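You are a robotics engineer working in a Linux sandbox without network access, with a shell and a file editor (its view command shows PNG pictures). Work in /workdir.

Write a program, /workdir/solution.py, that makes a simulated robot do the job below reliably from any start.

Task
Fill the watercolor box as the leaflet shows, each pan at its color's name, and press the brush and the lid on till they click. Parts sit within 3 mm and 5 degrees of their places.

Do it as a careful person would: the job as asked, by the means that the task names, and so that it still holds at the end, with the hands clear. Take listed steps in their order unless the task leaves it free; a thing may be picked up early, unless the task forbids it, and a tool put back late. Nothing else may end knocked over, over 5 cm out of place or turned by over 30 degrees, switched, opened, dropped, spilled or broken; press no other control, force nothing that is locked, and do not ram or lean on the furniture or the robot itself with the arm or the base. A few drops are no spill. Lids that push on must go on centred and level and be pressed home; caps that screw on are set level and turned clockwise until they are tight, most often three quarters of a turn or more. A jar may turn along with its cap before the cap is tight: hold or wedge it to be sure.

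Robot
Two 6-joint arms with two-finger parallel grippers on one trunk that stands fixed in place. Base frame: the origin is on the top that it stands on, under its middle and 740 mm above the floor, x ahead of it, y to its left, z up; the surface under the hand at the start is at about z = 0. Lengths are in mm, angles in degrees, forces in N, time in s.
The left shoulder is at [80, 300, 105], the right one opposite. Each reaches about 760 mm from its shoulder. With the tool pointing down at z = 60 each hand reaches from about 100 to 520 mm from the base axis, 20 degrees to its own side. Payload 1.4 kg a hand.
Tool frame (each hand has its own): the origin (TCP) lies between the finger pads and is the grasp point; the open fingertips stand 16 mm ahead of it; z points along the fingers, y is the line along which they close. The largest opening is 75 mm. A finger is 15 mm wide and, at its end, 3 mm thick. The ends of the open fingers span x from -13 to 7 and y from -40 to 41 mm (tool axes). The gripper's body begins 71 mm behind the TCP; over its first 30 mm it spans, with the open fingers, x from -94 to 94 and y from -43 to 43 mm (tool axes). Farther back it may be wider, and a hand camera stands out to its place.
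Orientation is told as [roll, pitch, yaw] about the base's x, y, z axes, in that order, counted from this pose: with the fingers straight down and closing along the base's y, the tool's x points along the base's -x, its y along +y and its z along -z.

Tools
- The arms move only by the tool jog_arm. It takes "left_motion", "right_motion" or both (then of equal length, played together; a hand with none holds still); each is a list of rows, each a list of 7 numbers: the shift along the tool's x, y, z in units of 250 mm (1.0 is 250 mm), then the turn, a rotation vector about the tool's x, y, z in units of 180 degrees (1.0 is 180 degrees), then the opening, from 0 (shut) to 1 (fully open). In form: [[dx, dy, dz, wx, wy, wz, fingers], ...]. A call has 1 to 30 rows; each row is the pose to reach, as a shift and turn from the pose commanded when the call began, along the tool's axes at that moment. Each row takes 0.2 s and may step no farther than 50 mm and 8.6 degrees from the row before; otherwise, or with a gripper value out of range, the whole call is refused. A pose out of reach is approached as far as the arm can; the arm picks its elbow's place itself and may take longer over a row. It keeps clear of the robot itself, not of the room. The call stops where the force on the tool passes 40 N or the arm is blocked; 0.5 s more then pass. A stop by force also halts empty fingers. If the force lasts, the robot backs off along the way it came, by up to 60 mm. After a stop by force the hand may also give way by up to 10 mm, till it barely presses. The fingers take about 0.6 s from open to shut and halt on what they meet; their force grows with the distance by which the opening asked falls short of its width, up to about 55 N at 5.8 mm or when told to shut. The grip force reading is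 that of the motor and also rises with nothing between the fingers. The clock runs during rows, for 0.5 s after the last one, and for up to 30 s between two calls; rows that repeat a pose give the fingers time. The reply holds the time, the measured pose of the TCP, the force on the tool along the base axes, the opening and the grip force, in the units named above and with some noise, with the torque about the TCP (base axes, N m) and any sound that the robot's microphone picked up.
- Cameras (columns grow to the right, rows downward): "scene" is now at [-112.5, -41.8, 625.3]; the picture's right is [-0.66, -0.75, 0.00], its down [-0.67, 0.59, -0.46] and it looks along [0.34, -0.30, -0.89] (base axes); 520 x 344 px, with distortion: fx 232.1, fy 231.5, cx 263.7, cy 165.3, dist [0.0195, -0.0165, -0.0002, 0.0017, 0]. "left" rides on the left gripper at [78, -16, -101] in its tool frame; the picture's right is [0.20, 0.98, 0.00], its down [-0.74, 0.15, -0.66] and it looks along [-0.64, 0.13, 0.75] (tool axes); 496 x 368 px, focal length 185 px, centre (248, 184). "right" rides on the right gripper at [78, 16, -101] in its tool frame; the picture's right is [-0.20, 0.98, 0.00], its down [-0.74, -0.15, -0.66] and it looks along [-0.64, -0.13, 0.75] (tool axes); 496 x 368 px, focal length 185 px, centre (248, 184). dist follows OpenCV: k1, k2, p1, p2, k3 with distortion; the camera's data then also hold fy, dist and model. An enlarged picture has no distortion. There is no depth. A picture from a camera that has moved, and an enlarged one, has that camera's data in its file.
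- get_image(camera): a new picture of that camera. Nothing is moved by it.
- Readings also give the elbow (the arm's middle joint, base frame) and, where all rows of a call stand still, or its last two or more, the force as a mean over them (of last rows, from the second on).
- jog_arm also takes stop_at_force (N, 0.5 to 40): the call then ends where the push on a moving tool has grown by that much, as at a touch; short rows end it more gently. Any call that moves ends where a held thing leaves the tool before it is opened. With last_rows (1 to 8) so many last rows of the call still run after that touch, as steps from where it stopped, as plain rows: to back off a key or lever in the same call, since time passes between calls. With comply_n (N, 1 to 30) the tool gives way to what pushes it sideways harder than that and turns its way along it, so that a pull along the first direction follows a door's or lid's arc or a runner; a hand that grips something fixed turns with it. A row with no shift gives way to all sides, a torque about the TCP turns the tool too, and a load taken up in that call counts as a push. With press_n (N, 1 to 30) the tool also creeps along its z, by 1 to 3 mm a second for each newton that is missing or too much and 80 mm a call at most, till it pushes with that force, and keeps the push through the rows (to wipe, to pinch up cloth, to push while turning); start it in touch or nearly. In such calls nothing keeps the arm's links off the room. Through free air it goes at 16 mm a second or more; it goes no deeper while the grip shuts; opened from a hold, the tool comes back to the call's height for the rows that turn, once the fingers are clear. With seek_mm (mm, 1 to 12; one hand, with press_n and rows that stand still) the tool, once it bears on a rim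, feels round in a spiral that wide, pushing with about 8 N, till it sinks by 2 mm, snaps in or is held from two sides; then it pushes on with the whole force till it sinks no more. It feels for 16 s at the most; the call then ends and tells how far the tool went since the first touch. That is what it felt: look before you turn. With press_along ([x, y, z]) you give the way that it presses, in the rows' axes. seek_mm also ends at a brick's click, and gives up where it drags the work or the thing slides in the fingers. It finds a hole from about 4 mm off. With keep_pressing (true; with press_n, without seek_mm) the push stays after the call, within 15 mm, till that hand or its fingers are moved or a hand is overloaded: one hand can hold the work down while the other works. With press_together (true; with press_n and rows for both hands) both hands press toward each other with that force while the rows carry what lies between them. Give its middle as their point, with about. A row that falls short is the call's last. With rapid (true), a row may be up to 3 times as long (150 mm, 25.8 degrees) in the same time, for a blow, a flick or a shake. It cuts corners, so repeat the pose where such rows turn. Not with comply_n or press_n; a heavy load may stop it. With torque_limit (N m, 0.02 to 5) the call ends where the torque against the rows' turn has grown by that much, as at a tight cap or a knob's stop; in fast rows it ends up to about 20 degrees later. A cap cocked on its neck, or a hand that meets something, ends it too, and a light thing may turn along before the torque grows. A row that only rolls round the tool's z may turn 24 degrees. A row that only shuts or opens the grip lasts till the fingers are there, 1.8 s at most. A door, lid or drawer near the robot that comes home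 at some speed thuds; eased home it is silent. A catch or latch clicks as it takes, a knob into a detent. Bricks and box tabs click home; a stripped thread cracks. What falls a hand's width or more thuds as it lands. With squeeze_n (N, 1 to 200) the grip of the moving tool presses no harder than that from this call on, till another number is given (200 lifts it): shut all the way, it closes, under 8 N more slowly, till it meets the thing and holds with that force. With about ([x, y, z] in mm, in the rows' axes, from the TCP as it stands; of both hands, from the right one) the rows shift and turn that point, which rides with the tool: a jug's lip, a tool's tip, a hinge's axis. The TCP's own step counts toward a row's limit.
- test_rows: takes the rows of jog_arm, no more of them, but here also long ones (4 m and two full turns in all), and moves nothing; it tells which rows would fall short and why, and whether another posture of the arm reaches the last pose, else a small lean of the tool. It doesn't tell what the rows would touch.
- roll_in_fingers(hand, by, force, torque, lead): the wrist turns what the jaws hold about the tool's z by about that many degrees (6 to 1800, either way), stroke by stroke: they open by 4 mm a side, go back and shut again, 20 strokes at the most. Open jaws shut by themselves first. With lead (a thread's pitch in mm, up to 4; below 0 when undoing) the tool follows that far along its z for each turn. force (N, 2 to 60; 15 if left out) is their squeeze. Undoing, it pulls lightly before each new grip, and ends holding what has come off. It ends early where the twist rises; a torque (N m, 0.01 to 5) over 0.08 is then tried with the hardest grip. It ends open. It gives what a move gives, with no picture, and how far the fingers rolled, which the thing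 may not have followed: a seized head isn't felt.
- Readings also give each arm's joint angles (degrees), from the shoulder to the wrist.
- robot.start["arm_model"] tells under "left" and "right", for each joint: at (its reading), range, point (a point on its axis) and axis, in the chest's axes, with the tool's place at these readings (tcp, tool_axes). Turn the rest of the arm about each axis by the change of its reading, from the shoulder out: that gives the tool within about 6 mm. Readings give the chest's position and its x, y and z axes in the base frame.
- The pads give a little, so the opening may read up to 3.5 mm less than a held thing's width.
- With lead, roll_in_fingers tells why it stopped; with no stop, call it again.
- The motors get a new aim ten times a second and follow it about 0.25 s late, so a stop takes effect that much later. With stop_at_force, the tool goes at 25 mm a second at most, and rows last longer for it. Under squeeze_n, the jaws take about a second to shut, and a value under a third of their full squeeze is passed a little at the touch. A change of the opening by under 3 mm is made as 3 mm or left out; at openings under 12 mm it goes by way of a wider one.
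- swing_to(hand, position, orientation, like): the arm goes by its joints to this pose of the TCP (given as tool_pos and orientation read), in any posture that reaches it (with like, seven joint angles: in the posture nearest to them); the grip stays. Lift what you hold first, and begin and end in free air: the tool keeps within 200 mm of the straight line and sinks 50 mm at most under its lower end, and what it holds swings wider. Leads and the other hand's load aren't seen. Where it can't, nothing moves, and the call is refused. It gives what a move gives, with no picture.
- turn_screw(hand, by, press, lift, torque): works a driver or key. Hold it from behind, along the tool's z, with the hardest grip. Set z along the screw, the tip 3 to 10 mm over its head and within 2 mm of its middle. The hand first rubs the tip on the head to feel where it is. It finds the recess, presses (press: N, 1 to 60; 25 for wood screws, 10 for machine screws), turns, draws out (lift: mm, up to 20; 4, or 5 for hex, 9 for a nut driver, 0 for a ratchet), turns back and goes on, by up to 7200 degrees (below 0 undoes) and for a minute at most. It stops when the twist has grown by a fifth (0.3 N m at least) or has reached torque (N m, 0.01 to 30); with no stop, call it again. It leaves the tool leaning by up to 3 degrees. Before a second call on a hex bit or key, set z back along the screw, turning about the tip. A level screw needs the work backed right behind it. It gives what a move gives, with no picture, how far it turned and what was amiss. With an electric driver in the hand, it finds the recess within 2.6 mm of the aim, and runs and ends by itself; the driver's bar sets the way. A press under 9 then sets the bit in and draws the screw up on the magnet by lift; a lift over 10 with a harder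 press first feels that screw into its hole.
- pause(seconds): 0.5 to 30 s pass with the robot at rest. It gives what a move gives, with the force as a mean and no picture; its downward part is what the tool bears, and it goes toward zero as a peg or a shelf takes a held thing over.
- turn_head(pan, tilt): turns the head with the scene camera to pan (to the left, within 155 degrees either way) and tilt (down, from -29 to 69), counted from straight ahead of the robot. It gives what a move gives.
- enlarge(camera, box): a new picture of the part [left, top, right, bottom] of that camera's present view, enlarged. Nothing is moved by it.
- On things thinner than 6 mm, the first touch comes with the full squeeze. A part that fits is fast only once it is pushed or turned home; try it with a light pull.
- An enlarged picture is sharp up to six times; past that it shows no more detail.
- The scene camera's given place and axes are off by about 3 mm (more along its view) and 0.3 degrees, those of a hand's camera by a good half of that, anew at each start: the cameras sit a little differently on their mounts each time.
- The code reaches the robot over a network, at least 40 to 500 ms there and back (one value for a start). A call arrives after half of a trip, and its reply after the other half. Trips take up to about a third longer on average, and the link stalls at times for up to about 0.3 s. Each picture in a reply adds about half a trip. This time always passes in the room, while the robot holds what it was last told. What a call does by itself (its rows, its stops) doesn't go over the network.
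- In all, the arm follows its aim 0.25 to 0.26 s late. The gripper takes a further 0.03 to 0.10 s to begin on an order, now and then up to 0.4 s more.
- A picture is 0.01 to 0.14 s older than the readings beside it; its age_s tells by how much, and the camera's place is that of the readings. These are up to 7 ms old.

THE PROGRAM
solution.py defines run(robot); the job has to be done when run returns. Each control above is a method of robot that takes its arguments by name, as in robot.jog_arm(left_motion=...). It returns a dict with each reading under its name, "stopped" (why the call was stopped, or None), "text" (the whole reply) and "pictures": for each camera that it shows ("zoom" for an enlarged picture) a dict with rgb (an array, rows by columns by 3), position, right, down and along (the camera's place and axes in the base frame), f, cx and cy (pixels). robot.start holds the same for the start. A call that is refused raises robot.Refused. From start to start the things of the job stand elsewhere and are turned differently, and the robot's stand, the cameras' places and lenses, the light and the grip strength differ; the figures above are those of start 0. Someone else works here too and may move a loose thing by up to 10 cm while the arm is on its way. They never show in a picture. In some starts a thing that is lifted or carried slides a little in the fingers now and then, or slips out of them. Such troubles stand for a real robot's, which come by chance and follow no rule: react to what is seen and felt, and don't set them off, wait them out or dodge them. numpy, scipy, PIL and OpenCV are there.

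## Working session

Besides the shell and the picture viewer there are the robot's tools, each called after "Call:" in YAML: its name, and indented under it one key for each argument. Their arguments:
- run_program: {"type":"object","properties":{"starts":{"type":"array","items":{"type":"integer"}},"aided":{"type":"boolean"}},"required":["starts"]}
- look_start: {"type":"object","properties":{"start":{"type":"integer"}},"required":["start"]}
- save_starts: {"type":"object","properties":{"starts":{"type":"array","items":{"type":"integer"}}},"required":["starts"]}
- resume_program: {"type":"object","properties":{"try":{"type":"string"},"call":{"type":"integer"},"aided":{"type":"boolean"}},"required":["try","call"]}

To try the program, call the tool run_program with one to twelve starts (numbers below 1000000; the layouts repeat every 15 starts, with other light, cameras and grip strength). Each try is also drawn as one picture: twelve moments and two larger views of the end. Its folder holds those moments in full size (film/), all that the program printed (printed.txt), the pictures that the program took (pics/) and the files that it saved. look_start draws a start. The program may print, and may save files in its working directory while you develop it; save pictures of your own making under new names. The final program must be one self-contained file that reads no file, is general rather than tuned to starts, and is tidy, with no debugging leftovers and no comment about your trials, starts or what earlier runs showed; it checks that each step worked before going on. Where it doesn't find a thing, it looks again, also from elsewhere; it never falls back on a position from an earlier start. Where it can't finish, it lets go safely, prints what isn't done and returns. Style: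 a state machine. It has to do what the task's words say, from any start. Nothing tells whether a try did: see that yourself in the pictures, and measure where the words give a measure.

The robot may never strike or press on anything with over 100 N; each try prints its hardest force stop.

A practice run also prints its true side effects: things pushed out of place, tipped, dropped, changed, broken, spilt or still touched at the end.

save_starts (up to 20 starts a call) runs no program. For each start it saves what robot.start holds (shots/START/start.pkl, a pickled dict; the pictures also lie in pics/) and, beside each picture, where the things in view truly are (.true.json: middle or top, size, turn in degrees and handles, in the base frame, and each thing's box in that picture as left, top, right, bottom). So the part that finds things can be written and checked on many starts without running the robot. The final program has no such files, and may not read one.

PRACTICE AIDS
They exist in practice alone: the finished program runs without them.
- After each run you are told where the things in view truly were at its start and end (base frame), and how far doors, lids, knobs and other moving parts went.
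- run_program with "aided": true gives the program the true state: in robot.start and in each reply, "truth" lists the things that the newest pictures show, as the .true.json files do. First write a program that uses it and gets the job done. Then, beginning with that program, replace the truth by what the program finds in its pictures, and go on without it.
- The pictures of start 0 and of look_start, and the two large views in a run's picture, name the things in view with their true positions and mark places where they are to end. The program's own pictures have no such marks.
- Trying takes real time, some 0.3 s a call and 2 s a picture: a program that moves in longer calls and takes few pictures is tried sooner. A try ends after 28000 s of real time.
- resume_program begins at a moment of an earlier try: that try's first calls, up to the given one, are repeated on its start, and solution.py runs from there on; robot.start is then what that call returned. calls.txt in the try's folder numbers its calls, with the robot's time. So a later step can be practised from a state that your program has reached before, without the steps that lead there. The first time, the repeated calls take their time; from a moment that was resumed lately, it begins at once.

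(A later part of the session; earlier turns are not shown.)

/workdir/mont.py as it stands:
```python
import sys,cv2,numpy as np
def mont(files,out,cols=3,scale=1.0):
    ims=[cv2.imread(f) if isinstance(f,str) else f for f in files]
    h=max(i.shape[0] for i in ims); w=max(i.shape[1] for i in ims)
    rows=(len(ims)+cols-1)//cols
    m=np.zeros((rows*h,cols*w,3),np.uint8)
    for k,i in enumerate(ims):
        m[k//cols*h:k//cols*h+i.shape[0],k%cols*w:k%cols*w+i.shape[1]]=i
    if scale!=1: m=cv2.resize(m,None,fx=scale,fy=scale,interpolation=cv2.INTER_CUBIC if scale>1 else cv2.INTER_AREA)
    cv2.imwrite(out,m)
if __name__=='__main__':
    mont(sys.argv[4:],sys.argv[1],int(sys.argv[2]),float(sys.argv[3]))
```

```bash
cd /workdir; cat src/p4b_finding.py src/p5_arm.py src/p6_planner.py
```

```text
# ---------------------------------------------------------------------------------------------
# Finding things on the table
# ---------------------------------------------------------------------------------------------

@dataclass
class Search:
    """How to search for a kind of thing."""
    sketch: np.ndarray  # a few edges that show even in a blurred picture
    layer: str
    spot: tuple  # a point of it that stands out from the table
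    step: float
    yaws: np.ndarray
    count: int = 6  # how many of the likeliest places to look into


SEARCHES = {
    "tray": Search(np.vstack([loop((262, 142), (0, 0, 6), 22, "outside")] + [
        loop((145, 12), (-44, y, DECK), 18) for y in (58, -58)]),
        "white", (30, 0, DECK), 9, np.arange(0, 360, 6)),
    "pan": Search(loop((22.5, 34.5), (0, 0, 14), 6), "colour", (0, 0, 14), 3.5,
                  np.arange(0, 180, 15), 40),
    "vial": Search(OUTLINES["vial"][::3], "colour", (0, 0, 22), 3, (0,), 25),
    "cup": Search(OUTLINES["cup"][::3], "colour", (0, 0, 24), 2.5, (0,), 25),
    "dish": Search(loop((44, 44), (0, 0, 18), 7), "white", (0, 0, 18), 4, np.arange(0, 90, 10), 10),
    "brush": Search(contour((-70, 0, 0), (36, 0, 0), (5, 5), 9), "red", (-17, 0, 0), 4,
                    np.arange(0, 180, 6), 12),
    "lid": Search(handle_outline(9), "white", (0, 0, 50), 5, np.arange(0, 180, 12), 10),
}


def standing_out(view, free):
    """Where a picture differs from the bare table around it."""
    roots = view.layer("colour", 0.8)
    small = cv2.resize(view.rgb, None, fx=0.25, fy=0.25, interpolation=cv2.INTER_AREA)
    around = np.sqrt(cv2.resize(cv2.medianBlur(small, 21), tuple(view.size)) + np.float32(5))
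    return cv2.GaussianBlur(np.minimum(abs(roots - around).max(2), 1.5), (0, 0), 4) * free


def likely_poses(view, salient, kind, z):
    """The level poses at height z at which the picture looks most like such a thing."""
    search = SEARCHES[kind]
    spots = grid(np.arange(-80, 930, search.step), np.arange(-950, 950, search.step),
                 (z + search.spot[2],))
    pixels = view.show(spots)
    spots = spots[view.holds(pixels) & (sample(salient, pixels) > 0.3)]
    blur = np.clip(0.5 * search.step * view.focal / 650, 1, 5).round(1)
    poses = flat(spots[:, :1], spots[:, 1:2], np.array(search.yaws), z)
    poses = poses.reshape(-1, 4, 4) @ shift(-search.spot[0], -search.spot[1])
    contrasts, best = outline_contrast(view, search.sketch, poses, blur, search.layer), []
    while len(best) < search.count and contrasts.max(initial=0) > 0:
        best.append(poses[contrasts.argmax()])
        contrasts[np.hypot(*(poses - best[-1])[:, :2, 3].T) < 5 * search.step] = 0
    return best
# ---------------------------------------------------------------------------------------------
# The arms
# ---------------------------------------------------------------------------------------------

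class Trouble(Exception):
    """A step did not work."""


# The doubt in an arm's errors: its base's shift and tilt, its joints' offsets, and how far they
# give for each N m of weight.
ERROR_SPREADS = np.array([8, 8, 6, 1, 1.3] + [1.5, 1.5, 1.5, 2.5, 2, 3] + [0.1, 0.2, 0.6, 1.2])
LINK_MASSES = ((1.2, (0, 0, 132)), (1.0, (-55, 0, 125)), (0.45, (0, 0, 55)), (0.4, (0, 0, 10)),
               (0.6, (8, 0, 80)))


def weight_torques(hand, joints):
    """The torques that the arm's own weight puts on the second to the fifth joint."""
    frames = joint_frames(hand, joints)
    torques, mass, moment = [], 0.0, 0.0
    for i in range(5, 0, -1):
        link_mass, middle = LINK_MASSES[i - 1]
        mass += link_mass
        moment = moment + link_mass * (frames[i] @ (*middle, 1))
        lever, axis = moment - mass * frames[i][..., 3], frames[i][..., JOINT_AXES[i]]
        torques.append((lever[..., 0] * axis[..., 1] - lever[..., 1] * axis[..., 0]) * 0.00981)
    return np.stack(torques[:0:-1], -1)


class Arm:
    """An arm with a model of how far its readings are off. Poses are true, postures are read."""

    def __init__(self, robot, hand):
        self.robot, self.hand = robot, hand
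        self.errors, self.knowledge = np.zeros(len(ERROR_SPREADS)), np.diag(ERROR_SPREADS ** -2)
        self.looks = 0
        self.opening = OPENING  # as last asked for
        self.note(robot.start)
        self.told_mount = inverse(self.read_pose) @ View.of(robot.start["pictures"][hand]).camera
        self.mount = self.told_mount

    def find_fingertips(self, view):
        """Correct the camera's mount by where the fingertips show in one of its pictures."""
        view.camera = self.mount
        fit = fit_outline([view], finger_outline(self.width), np.eye(4), [2] * 3 + [0.01] * 3, 4)
        if fit.share > 0.75:
            self.mount = inverse(fit.pose) @ self.mount
        return fit.share > 0.75

    def note(self, reply):
        turned = Rotation.from_euler("xyz", reply[self.hand + "_orientation"], degrees=True)
        self.read_pose = nudge([*reply[self.hand + "_tool_pos"], *turned.as_rotvec(True)]) @ DOWN
        self.joints = joints_for(self.hand, self.read_pose)
        self.width = float(reply[self.hand + "_width"])
        self.force = np.array(reply[self.hand + "_ft_force"], float)

    def slips(self, joints, errors):
        """The true place of the base, and by how much the joints differ from their readings."""
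        base = arm_base(self.hand)
        offsets = errors[5:11] + np.zeros(np.shape(joints))
        offsets[..., 1:5] += errors[11:] * weight_torques(self.hand, joints)
        return base @ nudge([*errors[:5], 0]) @ inverse(base), offsets

    def frames(self, joints, errors=None):
        base, offsets = self.slips(joints, self.errors if errors is None else errors)
        return [base @ frame for frame in joint_frames(self.hand, joints + offsets)]

    @property
    def pose(self):
        return self.frames(self.joints)[-1]

    def balls(self):
        return body_balls(self.frames(self.joints), hand_balls(self.hand, round(self.width)))

    def posture_for(self, pose):
        base, _ = self.slips(self.joints, self.errors)
        true = joints_for(self.hand, inverse(base) @ pose)
        return true - self.slips(true - self.errors[5:11], self.errors)[1]

    def learn(self, seen, expected, spread):
        """Improve the model from a thing that seems to be at seen and is known to be at expected.

        Returns where the thing seems to be by the new model.
        """
        held = inverse(self.pose) @ seen
        root = np.linalg.cholesky(self.knowledge).T

        def misfit(errors):
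            off = motion_of(inverse(expected) @ self.frames(self.joints, errors)[-1] @ held)
            return np.r_[off / spread, root @ (errors - self.errors)]

        found = least_squares(misfit, self.errors, method="lm")
        self.errors, self.knowledge = found.x, found.jac.T @ found.jac
        self.looks += 1
        return self.pose @ held

    def look(self, point=None, zoom=1.0):
        """A picture of the hand camera; with a zoom, of the part around a point."""
        if zoom == 1:
            picture = self.robot.get_image(camera=self.hand)["pictures"][self.hand]
        else:
            whole = View.of(self.robot.start["pictures"][self.hand])
            whole.camera, half = self.pose @ self.mount, whole.size / zoom / 2
            middle = np.clip(whole.show(point), half, whole.size - half)
            box = [int(round(edge)) for edge in (*(middle - half), *(middle + half))]
            picture = self.robot.enlarge(camera=self.hand, box=box)["pictures"]["zoom"]
        view = View.of(picture)
        self.read_pose = view.camera @ inverse(self.told_mount)
        self.joints = joints_for(self.hand, self.read_pose)
        view.camera = self.pose @ self.mount
        return view

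    def play(self, poses, opening=None, **options):
        """Send one row for each of these read poses. Returns the last reply."""
        self.opening = self.opening if opening is None else float(np.clip(opening, 0, OPENING))
        start = self.read_pose
        for first in range(0, len(poses), 20):
            part = poses[first:first + 20]
            rows = [[*(motion_of(inverse(start) @ pose) / ((250,) * 3 + (180,) * 3)).tolist(),
                     self.opening / OPENING] for pose in part]
            reply = self.robot.jog_arm(**{self.hand + "_motion": rows}, **options)
            self.note(reply)
            if reply["stopped"]:
                break
            start = part[-1]
        return reply

    def follow(self, postures, opening=None):
        reply = self.play(tool_pose(self.hand, postures), opening)
        if reply["stopped"]:
            raise Trouble(f"the {self.hand} arm was stopped: {reply['stopped']}")

    def trace(self, poses, opening=None, **options):
        """Go through these poses, one for each row."""
        postures = self.posture_for(np.array(poses))
        if joint_room(postures).min() < -1:
            raise Trouble(f"the {self.hand} arm does not reach there")
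        return self.play(tool_pose(self.hand, postures), opening, **options)

    def slide(self, *poses, step=12.0, opening=None):
        """Go through poses nearby, on straight lines."""
        rows = []
        for start, end in zip((self.pose, *poses), poses):
            rows += between(start, end, step)
        return self.trace(rows, opening)

    def set_fingers(self, opening, **options):
        return self.play([self.read_pose], opening, **options)


def between(start, end, step):
    """Poses on the straight way from start to end, without the first."""
    motion = motion_of(inverse(start) @ end)
    count = int(max(np.linalg.norm(motion[:3]) / step, np.linalg.norm(motion[3:]) / 4)) + 1
    return [start @ nudge(motion * (i + 1) / count) for i in range(count)]


def spaced(hand, postures):
    """Postures on the way through the given ones, near enough to each other to be rows."""
    steps = []
    for start, end in zip(postures, postures[1:]):
        fine = tool_pose(hand, np.linspace(start, end, 21))
        moves = [motion_of(inverse(a) @ b) for a, b in zip(fine, fine[1:])]
        fastest = np.linalg.norm(np.reshape(moves, (20, 2, 3)), axis=-1).max(0) * 20
        count = int(max(fastest[0] / 35, fastest[1] / 7.5, abs(end - start).max() / 7.5)) + 1
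        steps.append(np.linspace(start, end, count + 1)[1:])
    return np.vstack(steps)

# ---------------------------------------------------------------------------------------------
# Room to move
# ---------------------------------------------------------------------------------------------

TUCKED = np.array([0.0, -25.0, 110.0, 84.0, 0.0, 0.0])  # the hand high and near the arm's base
PARKED = np.array([0.0, -40.0, 90.0, 84.0, 0.0, 0.0])  # folded up over the base
JOINT_WEIGHTS = np.array([1.0, 1.0, 0.9, 0.55, 0.4, 0.25])  # how far each joint moves the hand


@dataclass
class Room:
    """What one arm has to keep clear of, besides the table and itself."""
    arm: Arm
    blocks: list
    balls: tuple

    def left_at(self, postures, tool_balls):
        """The room that is left at each posture; below zero where it is out of reach or tight.

        The bulky parts count as larger than they are.
        """
        postures = np.asarray(postures)
        left = np.full(postures.shape[:-1], -100.0)
        reached = joint_room(postures) > -4
        if reached.any():
            frames = self.arm.frames(postures[reached])
            middles, radii = body_balls(frames, tool_balls)
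            hand = slice(-len(tool_balls), None)
            own = np.linalg.norm(middles[:, hand, None] - middles[:, None, :8], axis=-1)
            own = (own - radii[:8]).min(2) - radii[hand] - np.where(tool_balls[:, 0] > 20, 0, 15)
            wrist = np.hypot(*(frames[4] - frames[0])[:, :2, 3].T) - 30
            middles, radii = middles[:, 2:], radii[2:]
            bulky = radii > 9
            things = np.minimum(gaps(middles, radii, self.blocks), middles[..., 2] - radii)
            others = cdist(middles[:, bulky].reshape(-1, 3), self.balls[0]) - self.balls[1]
            others = others.min(1).reshape(len(middles), -1) - radii[bulky] - 10
            left[reached] = np.min([(things - 6 * bulky).min(1), others.min(1), own.min(1), wrist], 0)
        return left

    def stopovers(self, start, goal):
        """Postures that a way from start to goal may lead through."""
        arm, chance = self.arm, np.random.default_rng(0)
        postures = []
        for end in (start, goal):
            pose, tucked = arm.frames(end)[-1], np.r_[end[0], TUCKED[1:5], end[5]]
            postures += [arm.posture_for(shift(z=height) @ pose) for height in (25, 50, 90)]
            postures += [arm.posture_for(pose @ shift(z=-40))]
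            postures += [end + (tucked - end) * share for share in (0.3, 0.6, 1)]
            for size in np.linspace(3, 25, 40):
                postures.append(end + (tucked - end) * chance.uniform(0, size / 30)
                                + chance.normal(size=6) * size * JOINT_WEIGHTS ** -0.5)
        for share, tuck in chance.uniform(size=(40, 2)):
            middle = start + (goal - start) * share
            middle[1:5] += (TUCKED[1:5] - middle[1:5]) * tuck
            postures.append(middle + chance.normal(size=6) * 5)
        return [posture for posture in postures if joint_room(posture) > 2]

    def route(self, goal, tool_balls, margin):
        """The postures of a short free way from where the arm is to the goal, or None.

        Toward its ends the way may get as tight as these are.
        """
        ends = np.array([self.arm.joints, goal])
        at_ends = self.left_at(ends, tool_balls)
        if at_ends[1] < 0:
            return None

        def free(postures):
            away = cdist(postures * JOINT_WEIGHTS, ends * JOINT_WEIGHTS)
            needed = np.minimum((at_ends - 1.5 + away * margin / 25).min(1), margin)
            return self.left_at(postures, tool_balls) > needed

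        nodes = np.array(self.stopovers(*ends))
        nodes = np.vstack([ends, nodes[free(nodes)]])
        lengths = cdist(nodes * JOINT_WEIGHTS, nodes * JOINT_WEIGHTS) + 5
        checked = np.zeros(lengths.shape, bool)
        for _ in range(600):
            before, way = dijkstra(lengths, indices=1, return_predecessors=True)[1], [0]
            while way[-1] > -1:
                way.append(before[way[-1]])
            legs = list(zip(way, way[1:-1]))
            if not legs:
                break
            for a, b in legs:
                if not checked[a, b]:
                    checked[a, b] = checked[b, a] = True
                    if not free(np.linspace(nodes[a], nodes[b], int(lengths[a, b] / 1.3))).all():
                        lengths[a, b] = lengths[b, a] = 0
                        break
            else:
                return spaced(self.arm.hand, nodes[way[:-1]])
        return None


def approach(tool, kind):
    """The poses on the way to a tool pose: clear of the neighbours, and straight over it."""
    over = shift(z=38 if kind == "lid" else 18) @ tool
    return over @ shift(z=-22), over


def load_balls(kind, held):
    """Balls that cover a thing whose pose in the tool's frame is held."""
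    pose, half, _ = BLOCKS[kind][0]
    axes = [np.linspace(4 - h, h - 4, 2 + int(h / 12)) for h in half]
    middles = carry(held @ pose, grid(*axes))
    return np.c_[middles, np.full(len(middles), 4.0)]


def strain(postures):
    """A cost for postures near a joint's limit or with the arm stretched."""
    return (np.maximum(12 - joint_room(postures), 0) / 6) ** 2 + abs(postures[..., 4]) / 30


def grip_costs(room, kind, pose, play, margin):
    """For each grip and each twin of a thing at this pose: the cost of getting the hand there."""
    options, turns = grips(kind), twins(kind)
    costs = np.full((len(options), len(turns)), np.inf)
    for width in {grip.width for grip in options}:
        chosen = [i for i, grip in enumerate(options) if grip.width == width]
        tools = pose @ turns @ np.array([options[i].tool for i in chosen])[:, None]
        balls = hand_balls(room.arm.hand, width + play)
        postures = room.arm.posture_for(np.stack([tools, *approach(tools, kind)]))
        postures[:, joint_room(postures).min(0) <= 2.5] = np.nan
        left = room.left_at(postures, balls).min(0) - margin
        cost = strain(postures).max(0) + np.maximum(4 - left, 0) / 2
        costs[chosen] = np.where(left > 0, cost, np.inf)
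    return costs


def vantages(room, point, distance, rolls=(0, 40, -40, 80, -80)):
    """Postures from which the hand's camera sees a point, the easiest first."""
    arm = room.arm
    outward = np.degrees(np.arctan2(*(point[:2] - arm_base(arm.hand)[:2, 3])[::-1]))
    options = grid(rolls, (0, 15, 30, 45, 60), distance * np.array([1, 1.3, 1.7, 2.2]))
    tools = np.array([flat(*point[:2], outward, point[2]) @ turn(Y, -lean) @ turn(Z, roll) @ DOWN
                      @ shift(-30, 0, -far) for roll, lean, far in options])
    postures = arm.posture_for(tools)
    free = (room.left_at(postures, hand_balls(arm.hand, OPENING)) > 25) & (joint_room(postures) > 3)
    costs = (strain(postures) + abs(options[:, 0] - rolls[0]) / 40 + options[:, 1] / 15
             + 3 * options[:, 2] / distance)
    return [postures[i] for i in np.argsort(costs) if free[i]]


def corner_first(kind, heading, rise=3.5, back=2.2, dip=2.4, push=4.0):
    """The poses, in its seat's frame, that take a part into its pocket in spite of some mm of error.

    The part dips one corner into the pocket, is pushed against the walls there and comes level.
    """
    half, rounding = BLOCKS[kind][0][1:]
    way = np.array([np.cos(np.radians(heading)), np.sin(np.radians(heading)), 0])
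    if rounding:
        corner, slopes = shift(*way * rounding), way * rise / (rounding + 7)
    else:
        way = np.sign(way)
        corner, slopes = shift(*way * half), way * rise / half / 2
    axis, depth = np.degrees(np.cross((0, 0, 1), slopes)), DECK - FLOOR
    # At each stage: the share of the tilt, the shift toward the corner, the height, the rows.
    stages = [(1, -back, depth + 2.5, 1), (1, -back, depth - dip, 2), (1, -back, depth - dip, 1),
              (1, push, depth - dip, 4), (0, push, 0.5, 4), (0, 0, -2, 3)]
    steps = [np.array(stages[0][:3])]
    for *stage, rows in stages[1:]:
        steps += list(np.linspace(steps[-1], stage, rows + 1)[1:])
    return np.array([shift(*(way * along)[:2], height) @ corner @ nudge([0, 0, 0, *axis * tilt])
                     @ inverse(corner) for tilt, along, height in steps])
```

```bash
cd /workdir/dev; cat lib.py mk.py x0.py x2.py
```

```text
import glob,sys,pickle,json,time
sys.path.insert(0,'/workdir')
from mont import mont
for f in sorted(glob.glob('/workdir/src/p*.py')): exec(compile(open(f).read(),f,'exec'))
np.set_printoptions(suppress=True,linewidth=200,precision=2)
def q6(hand,j):
    s=-SIDE[hand]
    return np.array([s*j[0],j[1],j[3],j[4],s*(j[5]-90),s*j[6]])
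def start(s): return pickle.load(open(f'/workdir/shots/{s}/start.pkl','rb'))
def truth(s):
    th={}
    for c in ['scene','left','right']:
        for t in json.load(open(f'/workdir/shots/{s}/pics/000_{c}.true.json'))['things']: th[t['name']]=t
    return th
def loadpic(f):
    p=json.load(open(f[:-4]+'.json')); p['rgb']=cv2.imread(f)[:,:,::-1]; return View.of(p)
def dots(im,px,col=(0,255,0),s=1,r=10):
    for u in px.reshape(-1,2):
        if abs(u).max()<5000: cv2.circle(im,(int((u[0]*s-.5)*16),int((u[1]*s-.5)*16)),r,col,-1,cv2.LINE_AA,4)
    return im
def bgr(v,s=1): return cv2.resize(v.rgb[:,:,::-1],None,fx=s,fy=s,interpolation=cv2.INTER_CUBIC)
def data(run): return pickle.load(open(f'/workdir/runs/{run}/data.pkl','rb'))
def texture(v,pose,xr,yr,s=8,g=2):
    xs=np.arange(xr[0],xr[1],1/s); ys=np.arange(yr[1],yr[0],-1/s)
    P=np.stack(list(np.meshgrid(xs,ys))+[np.zeros((len(ys),len(xs)))],-1)
    im=np.ascontiguousarray(sample(v.rgb,v.show(carry(pose,P.reshape(-1,3))).reshape(P.shape[:2]+(2,)))[:,:,::-1])
    for x in range(int(np.ceil(xr[0]/g))*g,int(xr[1]),g):
        for y in range(int(np.ceil(yr[0]/g))*g,int(yr[1]),g):
            im[int(round((yr[1]-y)*s))%len(ys),int(round((x-xr[0])*s))%len(xs)]=(0,255,0) if x%(5*g) and y%(5*g) else (255,0,255)
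    return im
def overlay(v,outline,pose,s=1):
    p,sh=edge_points(outline,carry(inverse(pose),v.camera[:3,3]))
    return dots(bgr(v,s),v.show(carry(pose,p[sh])),s=s,r=12)
def cover_of(hand,tool,width,blocks=()):
    b=hand_balls(hand,round(width)); return (carry(tool,b[:,:3]),b[:,3]+0.7),blocks
def residuals(v,outline,pose,cover,layer='white',reach=0.8):
    eye=v.camera[:3,3]; p,sh=edge_points(outline,carry(inverse(pose),eye)); P=carry(pose,p)
    px=v.show(P); use=sh&~hidden(eye,P,*cover)&v.holds(px,3)
    al=v.show(carry(pose,p+outline[:,ALONG]*.1))-px; ac=np.c_[al[:,1],-al[:,0]]/np.hypot(*al.T)[:,None]
    sc=v.focal/carry(inverse(v.camera),P)[:,2]
    o,s=edge_offsets(v,layer,px,ac,max(1.5,reach*np.median(sc))); return o/sc,s,use
def sloop(size,nominal,z,step,bright='inside',shows='all',at=(0,0)):
    o=loop(nominal,(0,0,z),step,bright,shows); o[:,:2]=o[:,:2]*np.array(size)/nominal+at; return o
def tune(make,x0,things,views,layer='white',reaches=(1.5,1,.7,.5,.5),far=330,wts=0.01,fixz=True):
    """things: list of (x,y,yaw,z,[views])"""
    n=len(x0); x=np.r_[x0,np.ravel([t[:3] for t in things])]; xi=x.copy()
    for reach in reaches:
        M=[]
        for k,t in enumerate(things):
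            pose=flat(*x[n+3*k:n+3+3*k],t[3]); O=make(x[:n])
            for v,cov in (t[4] if len(t)>4 else views):
                if np.linalg.norm(v.camera[:3,3]-pose[:3,3])>far or not v.holds(v.show(pose[:3,3]),5): continue
                o,s,u=residuals(v,O,pose,cov,layer,reach); u&=s>0.15
                p,_=edge_points(O,carry(inverse(pose),v.camera[:3,3]))
                P=carry(pose,p); px=v.show(P); al=v.show(carry(pose,p+O[:,ALONG]*.1))-px; ac=np.c_[al[:,1],-al[:,0]]/np.hypot(*al.T)[:,None]
                sc=v.focal/carry(inverse(v.camera),P)[:,2]
                M.append((k,v,u,(px+ac*(o*sc)[:,None])[u],ac[u]))
        def f(y):
            O=make(y[:n]); out=[]
            for k,v,u,m,ac in M:
                pose=flat(*y[n+3*k:n+3+3*k],things[k][3]); p,_=edge_points(O[u],carry(inverse(pose),v.camera[:3,3]))
                out.append(((v.show(carry(pose,p))-m)*ac).sum(1))
            return np.concatenate(out+[(y-xi)*wts])
        r=least_squares(f,x,loss='soft_l1',f_scale=.3,max_nfev=12); x=r.x
    print(len(M),len(r.fun),np.median(abs(r.fun)).round(2),x[:n]); print((x-xi)[n:].reshape(-1,3).round(1).tolist())
    return x
def replay(s,run='007',quiet=False):
    S=start(s); D=data(f'{run}_start{s}')
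    class R: start=S
    arm=Arm(R,'right'); th=truth(s); T=flat(*th['watercolor tray']['centre'][:2],th['watercolor tray']['yaw'])
    d=[d for d in D if d[0] in COLOURS][1]; arm.width=d[5]; arm.find_fingertips(View(*d[1][1]))
    def views(d,i):
        arm.joints=d[3]; vs=[View(*x) for x in i]
        for v in vs: v.camera=arm.pose@arm.mount
        return vs
    for d in D:
        if d[0]=='tray':
            v=views(d,[d[1]]); g=v[0].camera@inverse(d[1][2])@d[4]
            f=fit_outline(v,OUTLINES['tray'],g,(20,20,10,3,3,5),4,cover_of('right',arm.pose,75)); arm.learn(f.pose,T,(1,1,.6,.2,.2,.25))
        if d[0] in COLOURS and apart(d[6],d[7])<3:
            v=views(d,d[1])[1:]; O=OUTLINES['pan']
            pl=grid(np.arange(-6,6.1,1),np.arange(-6,6.1,1),(-2,0,2))+(*d[6][:2,3],yaw_of(d[6])); g=flat(*pl[outline_contrast(v[0],O[::2],pl,2).argmax()])
            f=fit_outline(v,O,g,(5,5,3,1.5,1.5,3),1,cover_of('right',arm.pose,d[5]))
            if not quiet: print(d[0][:4],'%.2f'%f.share,motion_of(inverse(d[6])@f.pose),f.spread)
            arm.learn(f.pose,d[6],(1,1,1,2,2,.6))
    return {d[0]:(views(d,d[1]),cover_of('right',arm.pose,d[5]),d[6]) for d in D if d[0] not in('tray','survey')}
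def tune6(make,x0,obs,layer,reaches=(3,2,1.2,.8,.6,.5),wts=0.01):
    """obs: list of (view,pose,cover,spread6); free pose for each picture"""
    n=len(x0); x=np.r_[x0,np.zeros(6*len(obs))]; xi=x.copy(); W=np.r_[np.zeros(n)+wts,np.concatenate([0.5/np.array(o[3],float) for o in obs])]
    for reach in reaches:
        M=[]; O=make(x[:n])
        for k,(v,p0,cov,_) in enumerate(obs):
            pose=p0@nudge(x[n+6*k:n+6+6*k]); o,s,u=residuals(v,O,pose,cov,layer,reach); u&=s>0.15
            p,_=edge_points(O,carry(inverse(pose),v.camera[:3,3]))
            P=carry(pose,p); px=v.show(P); al=v.show(carry(pose,p+O[:,ALONG]*.1))-px; ac=np.c_[al[:,1],-al[:,0]]/np.hypot(*al.T)[:,None]
            sc=v.focal/carry(inverse(v.camera),P)[:,2]
            M.append((k,v,u,(px+ac*(o*sc)[:,None])[u],ac[u]))
        def f(y):
            O=make(y[:n]); out=[]
            for k,v,u,m,ac in M:
                pose=obs[k][1]@nudge(y[n+6*k:n+6+6*k]); p,_=edge_points(O[u],carry(inverse(pose),v.camera[:3,3]))
                out.append(((v.show(carry(pose,p))-m)*ac).sum(1))
            return np.concatenate(out+[(y-xi)*W])
        r=least_squares(f,x,loss='soft_l1',f_scale=.4,max_nfev=8); x=r.x
    print(len(M),len(r.fun),np.median(abs(r.fun)).round(2),x[:n]); print(x[n:].reshape(-1,6).round(1))
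    return x[:n],[o[1]@nudge(m) for o,m in zip(obs,x[n:].reshape(-1,6))]
KEY={'vial':'amber vial','cup':'steel water cup','dish':'square mixing dish','brush':'travel brush','lid':'clear lid','tray':'watercolor tray'}
def tpose(th,name):
    t=th.get(KEY.get(name,name+' paint pan'))
    if t: return flat(t['centre'][0],t['centre'][1],t['yaw'],t['centre'][2] if name=='brush' else t['foot_top_z'][0])
def fake_arms(s,joints=None):
    class R: start=start(s%15)
    arms={h:Arm(R,h) for h in SIDE}
    for h in joints or (): arms[h].joints=joints[h]
    return arms
def surveys(run):
    s=int(run.split('start')[1]); S=[d for d in data(run) if d[0]=='survey']
    return [(View(*d[1]),list(fake_arms(s,d[2]).values())) for d in S],S[-1][3],S[0][4]
import sys,glob
parts=[open(f).read() for f in sorted(glob.glob('/workdir/src/p*.py'))]+[open('/workdir/dev/'+f).read() for f in sys.argv[1:]]
open('/workdir/solution.py','w').write('\n\n\n'.join(p.strip('\n') for p in parts)+'\n')
compile(open('/workdir/solution.py').read(),'solution.py','exec')
import pickle,time
np.set_printoptions(suppress=True,linewidth=200,precision=2)
KEY={'vial':'amber vial','cup':'steel water cup','dish':'square mixing dish','brush':'travel brush','lid':'clear lid','tray':'watercolor tray'}
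def pack(v): return (v.rgb,(v.focal,*v.middle),v.camera)
class Spy:
    def __init__(s,robot):
        s.r=robot; s.start=robot.start; s.Refused=robot.Refused; s.truth={}; s.eat(robot.start)
    def eat(s,r):
        for t in r.get('truth') or []: s.truth[t['name']]=t
        if 'left_tool_pos' in r: s.last=r
    def __getattr__(s,n):
        def f(**k):
            r=getattr(s.r,n)(**k); s.eat(r); return r
        return f
    def pose(s,name):
        t=s.truth.get(KEY.get(name,name+' paint pan'))
        if t: return flat(t['centre'][0],t['centre'][1],t['yaw'],t['centre'][2] if name=='brush' else t['foot_top_z'][0])
class Exp:
    def __init__(s,robot):
        s.robot=robot=Spy(robot); s.arms={h:Arm(robot,h) for h in SIDE}; s.parts=job_parts(); s.data=[]
        s.by={p.name:p for p in s.parts}
        v=View.of(robot.start['pictures']['scene'])
        s.leaflet,_=find_leaflet([v],[robot_mask(v,s.arms.values())]); s.sync()
    def sync(s):
        s.tray=s.robot.pose('tray')
        for p in s.parts: p.pose=s.robot.pose(p.name)
    def room(s,arm,skip=None):
        B=blocks_of('tray',s.tray)+blocks_of('leaflet',s.leaflet)
        for p in s.parts:
            if p.pose is not None and p is not skip: B+=blocks_of(p.kind,p.pose)
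        o=[a for a in s.arms.values() if a is not arm][0].balls()
        return Room(arm,B,(np.vstack([o[0],POLE_BALLS[:,:3]]),np.r_[o[1],POLE_BALLS[:,3]]))
    def go(s,arm,q,opening=None,skip=None,load=None):
        b=hand_balls(arm.hand,round(arm.opening if opening is None else opening))
        if load is not None: b=np.vstack([b,load])
        w=s.room(arm,skip).route(q,b,20 if arm.looks>1 else 30)
        if w is None: w=s.room(arm,skip).route(q,b,10)
        if w is None: return False
        arm.follow(w,opening); return True
    def park(s,arm,swings=(100,80,60,40,20,0)):
        for sw in swings:
            if s.go(arm,np.r_[sw*SIDE[arm.hand],PARKED[1:]]): return sw
    def tiles(s,n=3,k=2.5):
        W,H=520,344; w,h=W/k,H/k
        v=View.joined([View.of(s.robot.enlarge(camera='scene',box=[int(x),int(y),int(x+w),int(y+h)])['pictures']['zoom']) for y in np.linspace(0,H-h,n) for x in np.linspace(0,W-w,n)])
        s.data.append(('survey',pack(v),{h:a.joints for h,a in s.arms.items()},dict(s.robot.truth),s.leaflet)); return v
    def cover(s,arm):
        m,r=arm.balls(); return (m[20:],r[20:]+1),()
    def see_tray(s,arm,learn=True):
        v=arm.look(); G=[s.tray]
        if arm.looks<2:
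            pl=grid(np.arange(-40,41,4),np.arange(-40,41,4),np.arange(-8,9,2))+(*s.tray[:2,3],yaw_of(s.tray))
            sc=outline_contrast(v,OUTLINES['tray'][::4],flat(*pl.T),3); G+=[flat(*p) for p in pl[np.argsort(-sc)[:6]]]
        f=max((fit_outline([v],OUTLINES['tray'],g,(20,20,10,3,3,5),8,s.cover(arm)) for g in G),key=lambda f:f.share)
        s.data.append(('tray',pack(v),arm.hand,arm.joints,f.pose,f.share))
        if f.share<0.5: print('tray?',f.share,f.count); return None
        return arm.learn(f.pose,s.tray,(1,1,.6,.2,.2,.25))
    def calib(s,arm):
        for rolls in ((0,30,-30),(70,50,30),(-70,-50,-30)):
            for q in vantages(s.room(arm),s.tray[:3,3],110,rolls):
                if s.go(arm,q): s.see_tray(arm); break
    def near(s): return s.arms['left' if s.tray[1,3]>0 else 'right']
    def save(s): pickle.dump(s.data,open('data.pkl','wb'))
    def pick_pose(s,arm,p):
        c=grip_costs(s.room(arm,p),p.kind,p.pose,12,1)+np.array([g.cost for g in grips(p.kind)])[:,None]
        i,j=np.unravel_index(c.argmin(),c.shape)
        return (grips(p.kind)[i],twins(p.kind)[j]) if np.isfinite(c[i,j]) else (None,None)
    def fingers(s):
        for a in s.arms.values():
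            print('tips',a.find_fingertips(a.look(carry(a.pose,(0,0,8)),2.5)),motion_of(a.mount@inverse(a.told_mount))[:3])
    def plan(s,arm,p):
        r=s.room(arm,p); G=grips(p.kind); TW=twins(p.kind)
        a=grip_costs(r,p.kind,p.pose,12,1); b=grip_costs(r,p.kind,s.tray@p.seat,4,0.3)
        c=a.min(1)+b.min(1)+[g.cost for g in G]; i=c.argmin()
        assert np.isfinite(c[i]); return G[i],TW[a[i].argmin()],TW[b[i].argmin()]
    def see(s,arm,p,spread=(5,5,3,1,1,3)):
        v=arm.look(carry(p.pose,BLOCKS[p.kind][-1][0][:3,3]),2 if p.kind in('lid','brush') else 3); O=OUTLINES[p.kind]; L=LAYERS[p.kind]
        pl=grid(np.arange(-8,8.1,1),np.arange(-8,8.1,1),(-2,0,2))+(*p.pose[:2,3],yaw_of(p.pose))
        g=flat(*pl[outline_contrast(v,O[::2],flat(*pl.T,p.pose[2,3]),2,L).argmax()],p.pose[2,3])
        f=fit_outline([v],O,g,spread,1.5,s.cover(arm),L); s.data.append((p.name,[pack(v)],arm.hand,arm.joints,arm.pose,arm.width,p.pose,f.pose))
        print(p.name,'see %.2f'%f.share,motion_of(inverse(p.pose)@f.pose)); return f
    def pick(s,arm,p,g,tw,squeeze=40):
        assert s.go(arm,arm.posture_for(approach(p.pose@tw@g.tool,p.kind)[0]),g.width+14)
        f=s.see(arm,p); z=p.pose[2,3]
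        seen=arm.learn(f.pose,p.pose,(1,1,1,2,2,1)) if p.kind=='pan' else f.pose
        y0=yaw_of(p.pose); p.pose=levelled(seen,seen[2,3] if p.kind=='pan' else z)
        if p.kind in('vial','cup'): p.pose=flat(*p.pose[:2,3],y0)
        tool=p.pose@tw@g.tool
        r=arm.slide(approach(tool,p.kind)[1],tool,step=7)
        e=motion_of(inverse(tool)@arm.pose); arm.set_fingers(0,squeeze_n=squeeze)
        arm.held=inverse(arm.pose)@p.pose@tw; print(' grasp',r['stopped'],e,'w',arm.width,s.robot.last[arm.hand+'_grip_force'],arm.force); s.see_held(arm,p)
        arm.slide(*approach(tool,p.kind)[::-1])
    def see_held(s,arm,p,spread=(2,2,1,1,1,2),v=None):
        g=arm.pose@arm.held; v=v or arm.look(carry(g,BLOCKS[p.kind][-1][0][:3,3]),2 if p.kind in('lid','brush') else 3.5); g=arm.pose@arm.held
        f=fit_outline([v],OUTLINES[p.kind],g,spread,3,s.cover(arm),LAYERS[p.kind]); s.data.append(('held',pack(v),p.name,arm.pose,arm.width,f.pose))
        print(' held %.2f'%f.share,motion_of(inverse(g)@f.pose),'tool',(inverse(arm.pose)@f.pose)[:3,3]); arm.held=inverse(arm.pose)@f.pose
    def fit_tray(s,arm,p,learn=False):
        v=arm.look(); c=s.cover(arm)[0],([] if p.kind=='lid' else blocks_of(p.kind,arm.pose@arm.held))+sum([blocks_of(o.kind,o.pose) for o in s.parts if o.done and o.kind!='pan'],[])+[block((21,33,11.5),(0,0,0))[0:0] or (o.pose@shift(z=5.5),np.array([11,17,5.5]),0) for o in s.parts if o.done and o.kind=='pan']
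        f=fit_outline([v],tray_outline(s.parts),s.tray,(4,4,2,.7,.7,1),4,c); s.data.append(('tray',pack(v),arm.hand,arm.joints,f.pose,f.share))
        s.seen=arm.learn(f.pose,s.tray,(1,1,.6,.2,.2,.25)) if learn else f.pose; return f
    def off(s,arm,p,tw,tag=''):
        f=s.fit_tray(arm,p); e=motion_of(inverse(s.seen@p.seat@tw)@arm.pose@arm.held); t=s.robot.pose(p.name); T=s.robot.pose('tray')
        print(' ',tag,'%.2f'%f.share,e,'F',arm.force,'true',motion_of(inverse(T@p.seat@tw)@t)[:3].round(1)); return e
    def bring(s,arm,p,tw,height=9):
        tool=s.tray@p.seat@tw@inverse(arm.held)
        assert s.go(arm,arm.posture_for(approach(tool,p.kind)[0]),skip=p,load=load_balls(p.kind,arm.held))
        s.fit_tray(arm,p,True); s.see_held(arm,p)
        tool=s.seen@p.seat@tw@inverse(arm.held); arm.slide(approach(tool,p.kind)[1]); arm.slide(shift(z=height)@tool)
        for i in range(4):
            e=s.off(arm,p,tw,'align')
            if abs(e[:2]).max()<0.25 and abs(e[5])<0.35: break
            arm.slide(shift(z=height)@s.seen@p.seat@tw@inverse(arm.held))
    def release(s,arm,p,g):
        arm.set_fingers(g.width+4); arm.slide(*approach(arm.pose,p.kind)[::-1]); p.done=True; p.pose=s.tray@p.seat
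        arm.look(); t=s.robot.truth[KEY.get(p.name,p.name+' paint pan')]; print(' end',t['foot_top_z'],t['tilt'],s.robot.truth[KEY['tray']]['centre'],s.robot.truth[KEY['tray']]['yaw']); s.tray=s.robot.pose('tray')
    def insert(s,arm,p,tw,err=0):
        tool=s.tray@p.seat@tw@inverse(arm.held)
        assert s.go(arm,arm.posture_for(approach(tool,p.kind)[0]),skip=p,load=load_balls(p.kind,arm.held))
        s.fit_tray(arm,p,True); s.see_held(arm,p); rs=np.random.RandomState(len(s.data))
        for k in range(4):
            room=s.room(arm,p); H=[45,135,225,315]
            L=[room.left_at(arm.posture_for(s.seen@p.seat@corner_first(p.kind,h)[[0,3,6]]@tw@inverse(arm.held)),hand_balls(arm.hand,round(arm.width+1))).min() for h in H]
            h=H[np.argsort(L)[::-1][k%2]]; C=corner_first(p.kind,h)
            T=lambda:s.seen@p.seat@C@tw@inverse(arm.held)
            arm.slide(approach(s.seen@p.seat@tw@inverse(arm.held),p.kind)[1],T()[0]); s.fit_tray(arm,p)
            e=shift(*rs.uniform(-err,err,2)); r=arm.trace(np.r_[[e@T()[0]],e@T()])
            o=s.off(arm,p,tw,f'try{k} h{h} L{np.round(L)} e{e[:2,3]} {r["stopped"]}'); s.see_held(arm,p)
            if (inverse(s.seen@p.seat)@arm.pose@arm.held)[2,3]<3.5: return
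def said(r): return [l for l in r['text'].split('\n') if not l.startswith(('left_','right_','chest','head','right joints','left joints','t:'))]
def tz(E,p): return E.robot.truth[KEY.get(p.name,p.name+' paint pan')]
def stats(E,arm):
    rs=np.random.RandomState(1)
    V={'A':(3.5,2.2,2.4,4),'B':(2.5,2,2,4),'C':(3.5,2.5,3.2,6),'P':(0,0,2.5,0)}
    for n in ('orange','yellow','vial','dish','cup'):
        p=E.by[n]
        try:
            p.pose=E.robot.pose(n); g,a,tw=E.plan(arm,p); print(n,g.width,round(g.cost,1)); E.pick(arm,p,g,a)
            if arm.width<g.width-4: print('missed'); arm.set_fingers(60); continue
            tool=E.tray@p.seat@tw@inverse(arm.held)
            assert E.go(arm,arm.posture_for(approach(tool,p.kind)[0]),skip=p,load=load_balls(p.kind,arm.held))
            E.fit_tray(arm,p,True); E.see_held(arm,p)
            for k,name in enumerate('ABCP'*3+'AAA'):
                room=E.room(arm,p); H=np.array([45,135,225,315])
                L=np.array([room.left_at(arm.posture_for(E.seen@p.seat@corner_first(p.kind,h,*V[name])[[0,3,7]]@tw@inverse(arm.held)),hand_balls(arm.hand,round(arm.width+1))).min() for h in H])
                h=rs.choice(H[L>min(-1,L.max()-1)]); C=corner_first(p.kind,h,*V[name])
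                T=lambda:E.seen@p.seat@C@tw@inverse(arm.held)
                arm.slide(shift(z=9)@arm.pose if k else approach(tool,p.kind)[1],shift(z=4)@T()[0],T()[0]); E.fit_tray(arm,p)
                if name=='P': arm.slide(T()[0]); E.fit_tray(arm,p)
                e=shift(*rs.uniform(-1,1,2),rs.uniform(-.7,.7)) if name!='P' and k<12 else np.eye(4)
                r=arm.trace(e@T())
                f=E.fit_tray(arm,p); o=motion_of(inverse(E.seen@p.seat@tw)@arm.pose@arm.held); t=tz(E,p); tt=E.robot.truth[KEY['tray']]; E.tray=E.robot.pose('tray')
                print('TRY',n,name,h,e[:3,3].round(1),r['stopped'],'%.2f'%f.share,o.round(1),'F',arm.force,'z',t['foot_top_z'][0],tt['centre'][:2],tt['yaw'])
                if k%4==3: E.see_held(arm,p)
                if k>=12 and t['foot_top_z'][0]<9: break
            E.release(arm,p,g)
        except (Trouble,AssertionError) as e:
            print('TROUBLE',repr(e)); arm.set_fingers(arm.width+5); arm.slide(arm.pose@shift(z=-40))
def snap(E,arm,tag,point=None,zoom=1):
    v=arm.look(point,zoom); E.data.append(('snap',pack(v),tag,arm.pose,arm.width,{n:E.robot.pose(n) for n in ('lid','brush','tray')},getattr(arm,'held',None))); return v
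def down(arm): return (arm.pose[:3,:3].T@(0,0,-1)).tolist()
def brush(E,arm):
    p=E.by['brush']; p.pose=E.robot.pose('brush'); g,a,tw=E.plan(arm,p); print('brush',g.cost); E.pick(arm,p,g,a)
    tool=E.tray@p.seat@tw@inverse(arm.held)
    assert E.go(arm,arm.posture_for(shift(z=15)@approach(tool,p.kind)[0]),skip=p,load=load_balls(p.kind,arm.held))
    E.fit_tray(arm,p,True); E.see_held(arm,p)
    for h in (14,11):
        arm.slide(shift(z=h)@E.seen@p.seat@tw@inverse(arm.held)); E.off(arm,p,tw,'over')
    base=E.seen@p.seat@tw@inverse(arm.held)
    for h in (8,5,2,-1,-4,-8):
        pre=arm.pose; r=arm.slide(shift(z=h)@base,step=3); print(h,said(r),arm.force); E.off(arm,p,tw,'down'); print(tz(E,p))
        if 'click' in r['text'].lower(): break
    snap(E,arm,'brush in'); E.see_held(arm,p); E.release(arm,p,g); snap(E,arm,'brush done'); print(tz(E,p))
def lid_views(E,arm):
    p=E.by['lid']; p.pose=E.robot.pose('lid')
    for rolls in ((0,30,-30),(70,50,30),(-70,-50,-30)):
        for q in vantages(E.room(arm),p.pose[:3,3]+(0,0,50),110,rolls):
            if E.go(arm,q): snap(E,arm,'lid view'); snap(E,arm,'lid view',p.pose[:3,3]+(0,0,50),3); break
def lid(E,arm,mode):
    p=E.by['lid']; lid_views(E,arm); p.pose=E.robot.pose('lid'); g,a,tw=E.plan(arm,p); print('lid',g.cost)
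    tool=p.pose@a@g.tool; assert E.go(arm,arm.posture_for(approach(tool,'lid')[0]),g.width+20); snap(E,arm,'lid hover')
    arm.slide(approach(tool,'lid')[1],tool,step=7); arm.set_fingers(0,squeeze_n=55); snap(E,arm,'lid grasped'); arm.held=inverse(arm.pose)@E.robot.pose('lid')@a
    if abs(wrap(yaw_of(arm.pose@arm.held)-yaw_of(p.pose@a)))>90: arm.held=arm.held@turn(Z,180)
    print('w',arm.width,motion_of(arm.held)); snap(E,arm,'lid grasped',carry(arm.pose,(0,0,8)),3)
    arm.slide(shift(z=50)@arm.pose); snap(E,arm,'lid lifted'); print(tz(E,p))
    tool=E.tray@p.seat@tw@inverse(arm.held)
    assert E.go(arm,arm.posture_for(shift(z=45)@tool),skip=p,load=load_balls('lid',arm.held))
    f=E.fit_tray(arm,p,True); print('tray',f.share); snap(E,arm,'lid over'); snap(E,arm,'lid over',carry(arm.pose,(0,0,8)),3)
    for h in (14,10):
        arm.slide(shift(z=h)@E.seen@p.seat@tw@inverse(arm.held)); E.off(arm,p,tw,'over'); print(tz(E,p))
    snap(E,arm,'lid near'); base=E.seen@p.seat@tw@inverse(arm.held)
    r=arm.slide(shift(z=3)@base,step=3); print(said(r)); E.off(arm,p,tw,'down'); print(tz(E,p)); snap(E,arm,'lid touch')
    for k in range(3):
        r=arm.play([arm.read_pose]*3,press_n=mode[0],seek_mm=mode[1],press_along=down(arm)); print(said(r),arm.force); E.off(arm,p,tw,'seek'); print(tz(E,p)); snap(E,arm,'lid seek')
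        if 'click' in r['text'].lower(): break
    arm.set_fingers(30); arm.slide(shift(z=40)@arm.pose); snap(E,arm,'lid done'); print(tz(E,p)); lid_views(E,arm)
def drag(E,arm,press):
    p=E.by['lid']; lid_views(E,arm); b=arm_base(arm.hand)[:3,3]; room=E.room(arm,p)
    for k in range(2):
        p.pose=E.robot.pose('lid'); best=None
        pts=carry(p.pose,grid(np.linspace(-115,115,11),np.linspace(-55,55,5),(LID_TOP,)))
        for c in pts[np.argsort(np.hypot(*(pts-b)[:,:2].T))[:3]]:
            out=np.degrees(np.arctan2(*(c-b)[1::-1]))
            for lean in (20,30,40,50,60):
                for roll in (0,60,-60,90,-90):
                    tool=flat(c[0],c[1],out,c[2])@turn(Y,-lean)@turn(Z,roll)@DOWN@shift(z=-16)
                    q=arm.posture_for(np.array([shift(z=25)@tool,tool]))
                    if E.room(arm).left_at(q[:1],hand_balls(arm.hand,0))[0]>10 and room.left_at(q,hand_balls(arm.hand,0)).min()>0 and (best is None or lean<best[0]): best=lean,roll,tool,q
        print('drag',best[:2],best[2][:3,3]); tool=best[2]
        assert E.go(arm,best[3][0],0); snap(E,arm,'drag hover')
        for h in (8,2,-2,-press):
            r=arm.slide(shift(z=h)@tool,step=3); print(h,(arm.pose[2,3]-tool[2,3]).round(1),arm.force)
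        d=(b-tool[:3,3])*(1,1,0); d/=np.linalg.norm(d); d=turn(Z,-SIDE[arm.hand]*-30)[:3,:3]@d; P=shift(z=-press)@tool; p0=arm.pose
        r=arm.trace([shift(*d*s)@P for s in np.arange(5,46,5)]); print(said(r),arm.force,(arm.pose-p0)[:3,3]); snap(E,arm,'dragged')
        arm.slide(shift(z=30)@arm.pose); snap(E,arm,'drag done'); print('lid moved',(E.robot.pose('lid')-p.pose)[:3,3],yaw_of(E.robot.pose('lid'))-yaw_of(p.pose)); press+=3
def traydrag(E,arm):
    E.sync(); c=carry(E.tray,(26,0,DECK)); b=arm_base(arm.hand)[:3,3]; out=np.degrees(np.arctan2(*(c-b)[1::-1]))
    tool=flat(c[0],c[1],out,c[2])@turn(Y,-25)@DOWN@shift(z=-16)
    assert E.go(arm,arm.posture_for(shift(z=40)@tool),0)
    arm.slide(shift(z=5)@tool,shift(z=-5)@tool,step=5); print(arm.force)
    r=arm.trace([shift(s*.3,s*-SIDE[arm.hand]*-1,-5)@tool for s in np.arange(5,75,5)]); print(said(r),arm.force); arm.slide(shift(z=40)@arm.pose); arm.look(); print('tray moved',(E.robot.pose('tray')-E.tray)[:3,3])
def run(robot):
    E=Exp(robot); t0=time.time(); x=round(E.tray[0,3])
    try:
        E.fingers(); arm=E.near(); other=[a for a in E.arms.values() if a is not arm][0]; E.park(other,(0,)); E.calib(arm); E.sync()
        if x in (293,503,284,485): stats(E,arm)
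        elif x in (239,211,210,256):
            try: brush(E,arm)
            except (Trouble,AssertionError) as e: print('TROUBLE',repr(e))
            lid(E,arm,{239:(15,4),211:(25,6),210:(10,8),256:(20,3)}[x])
        else:
            drag(E,arm,3)
            if x==508: traydrag(E,arm)
    finally:
        pickle.dump({h:(a.errors,a.knowledge,a.mount,a.told_mount) for h,a in E.arms.items()},open('arms.pkl','wb'))
        E.save(); print('real',round(time.time()-t0)); print(' '*1500)
```

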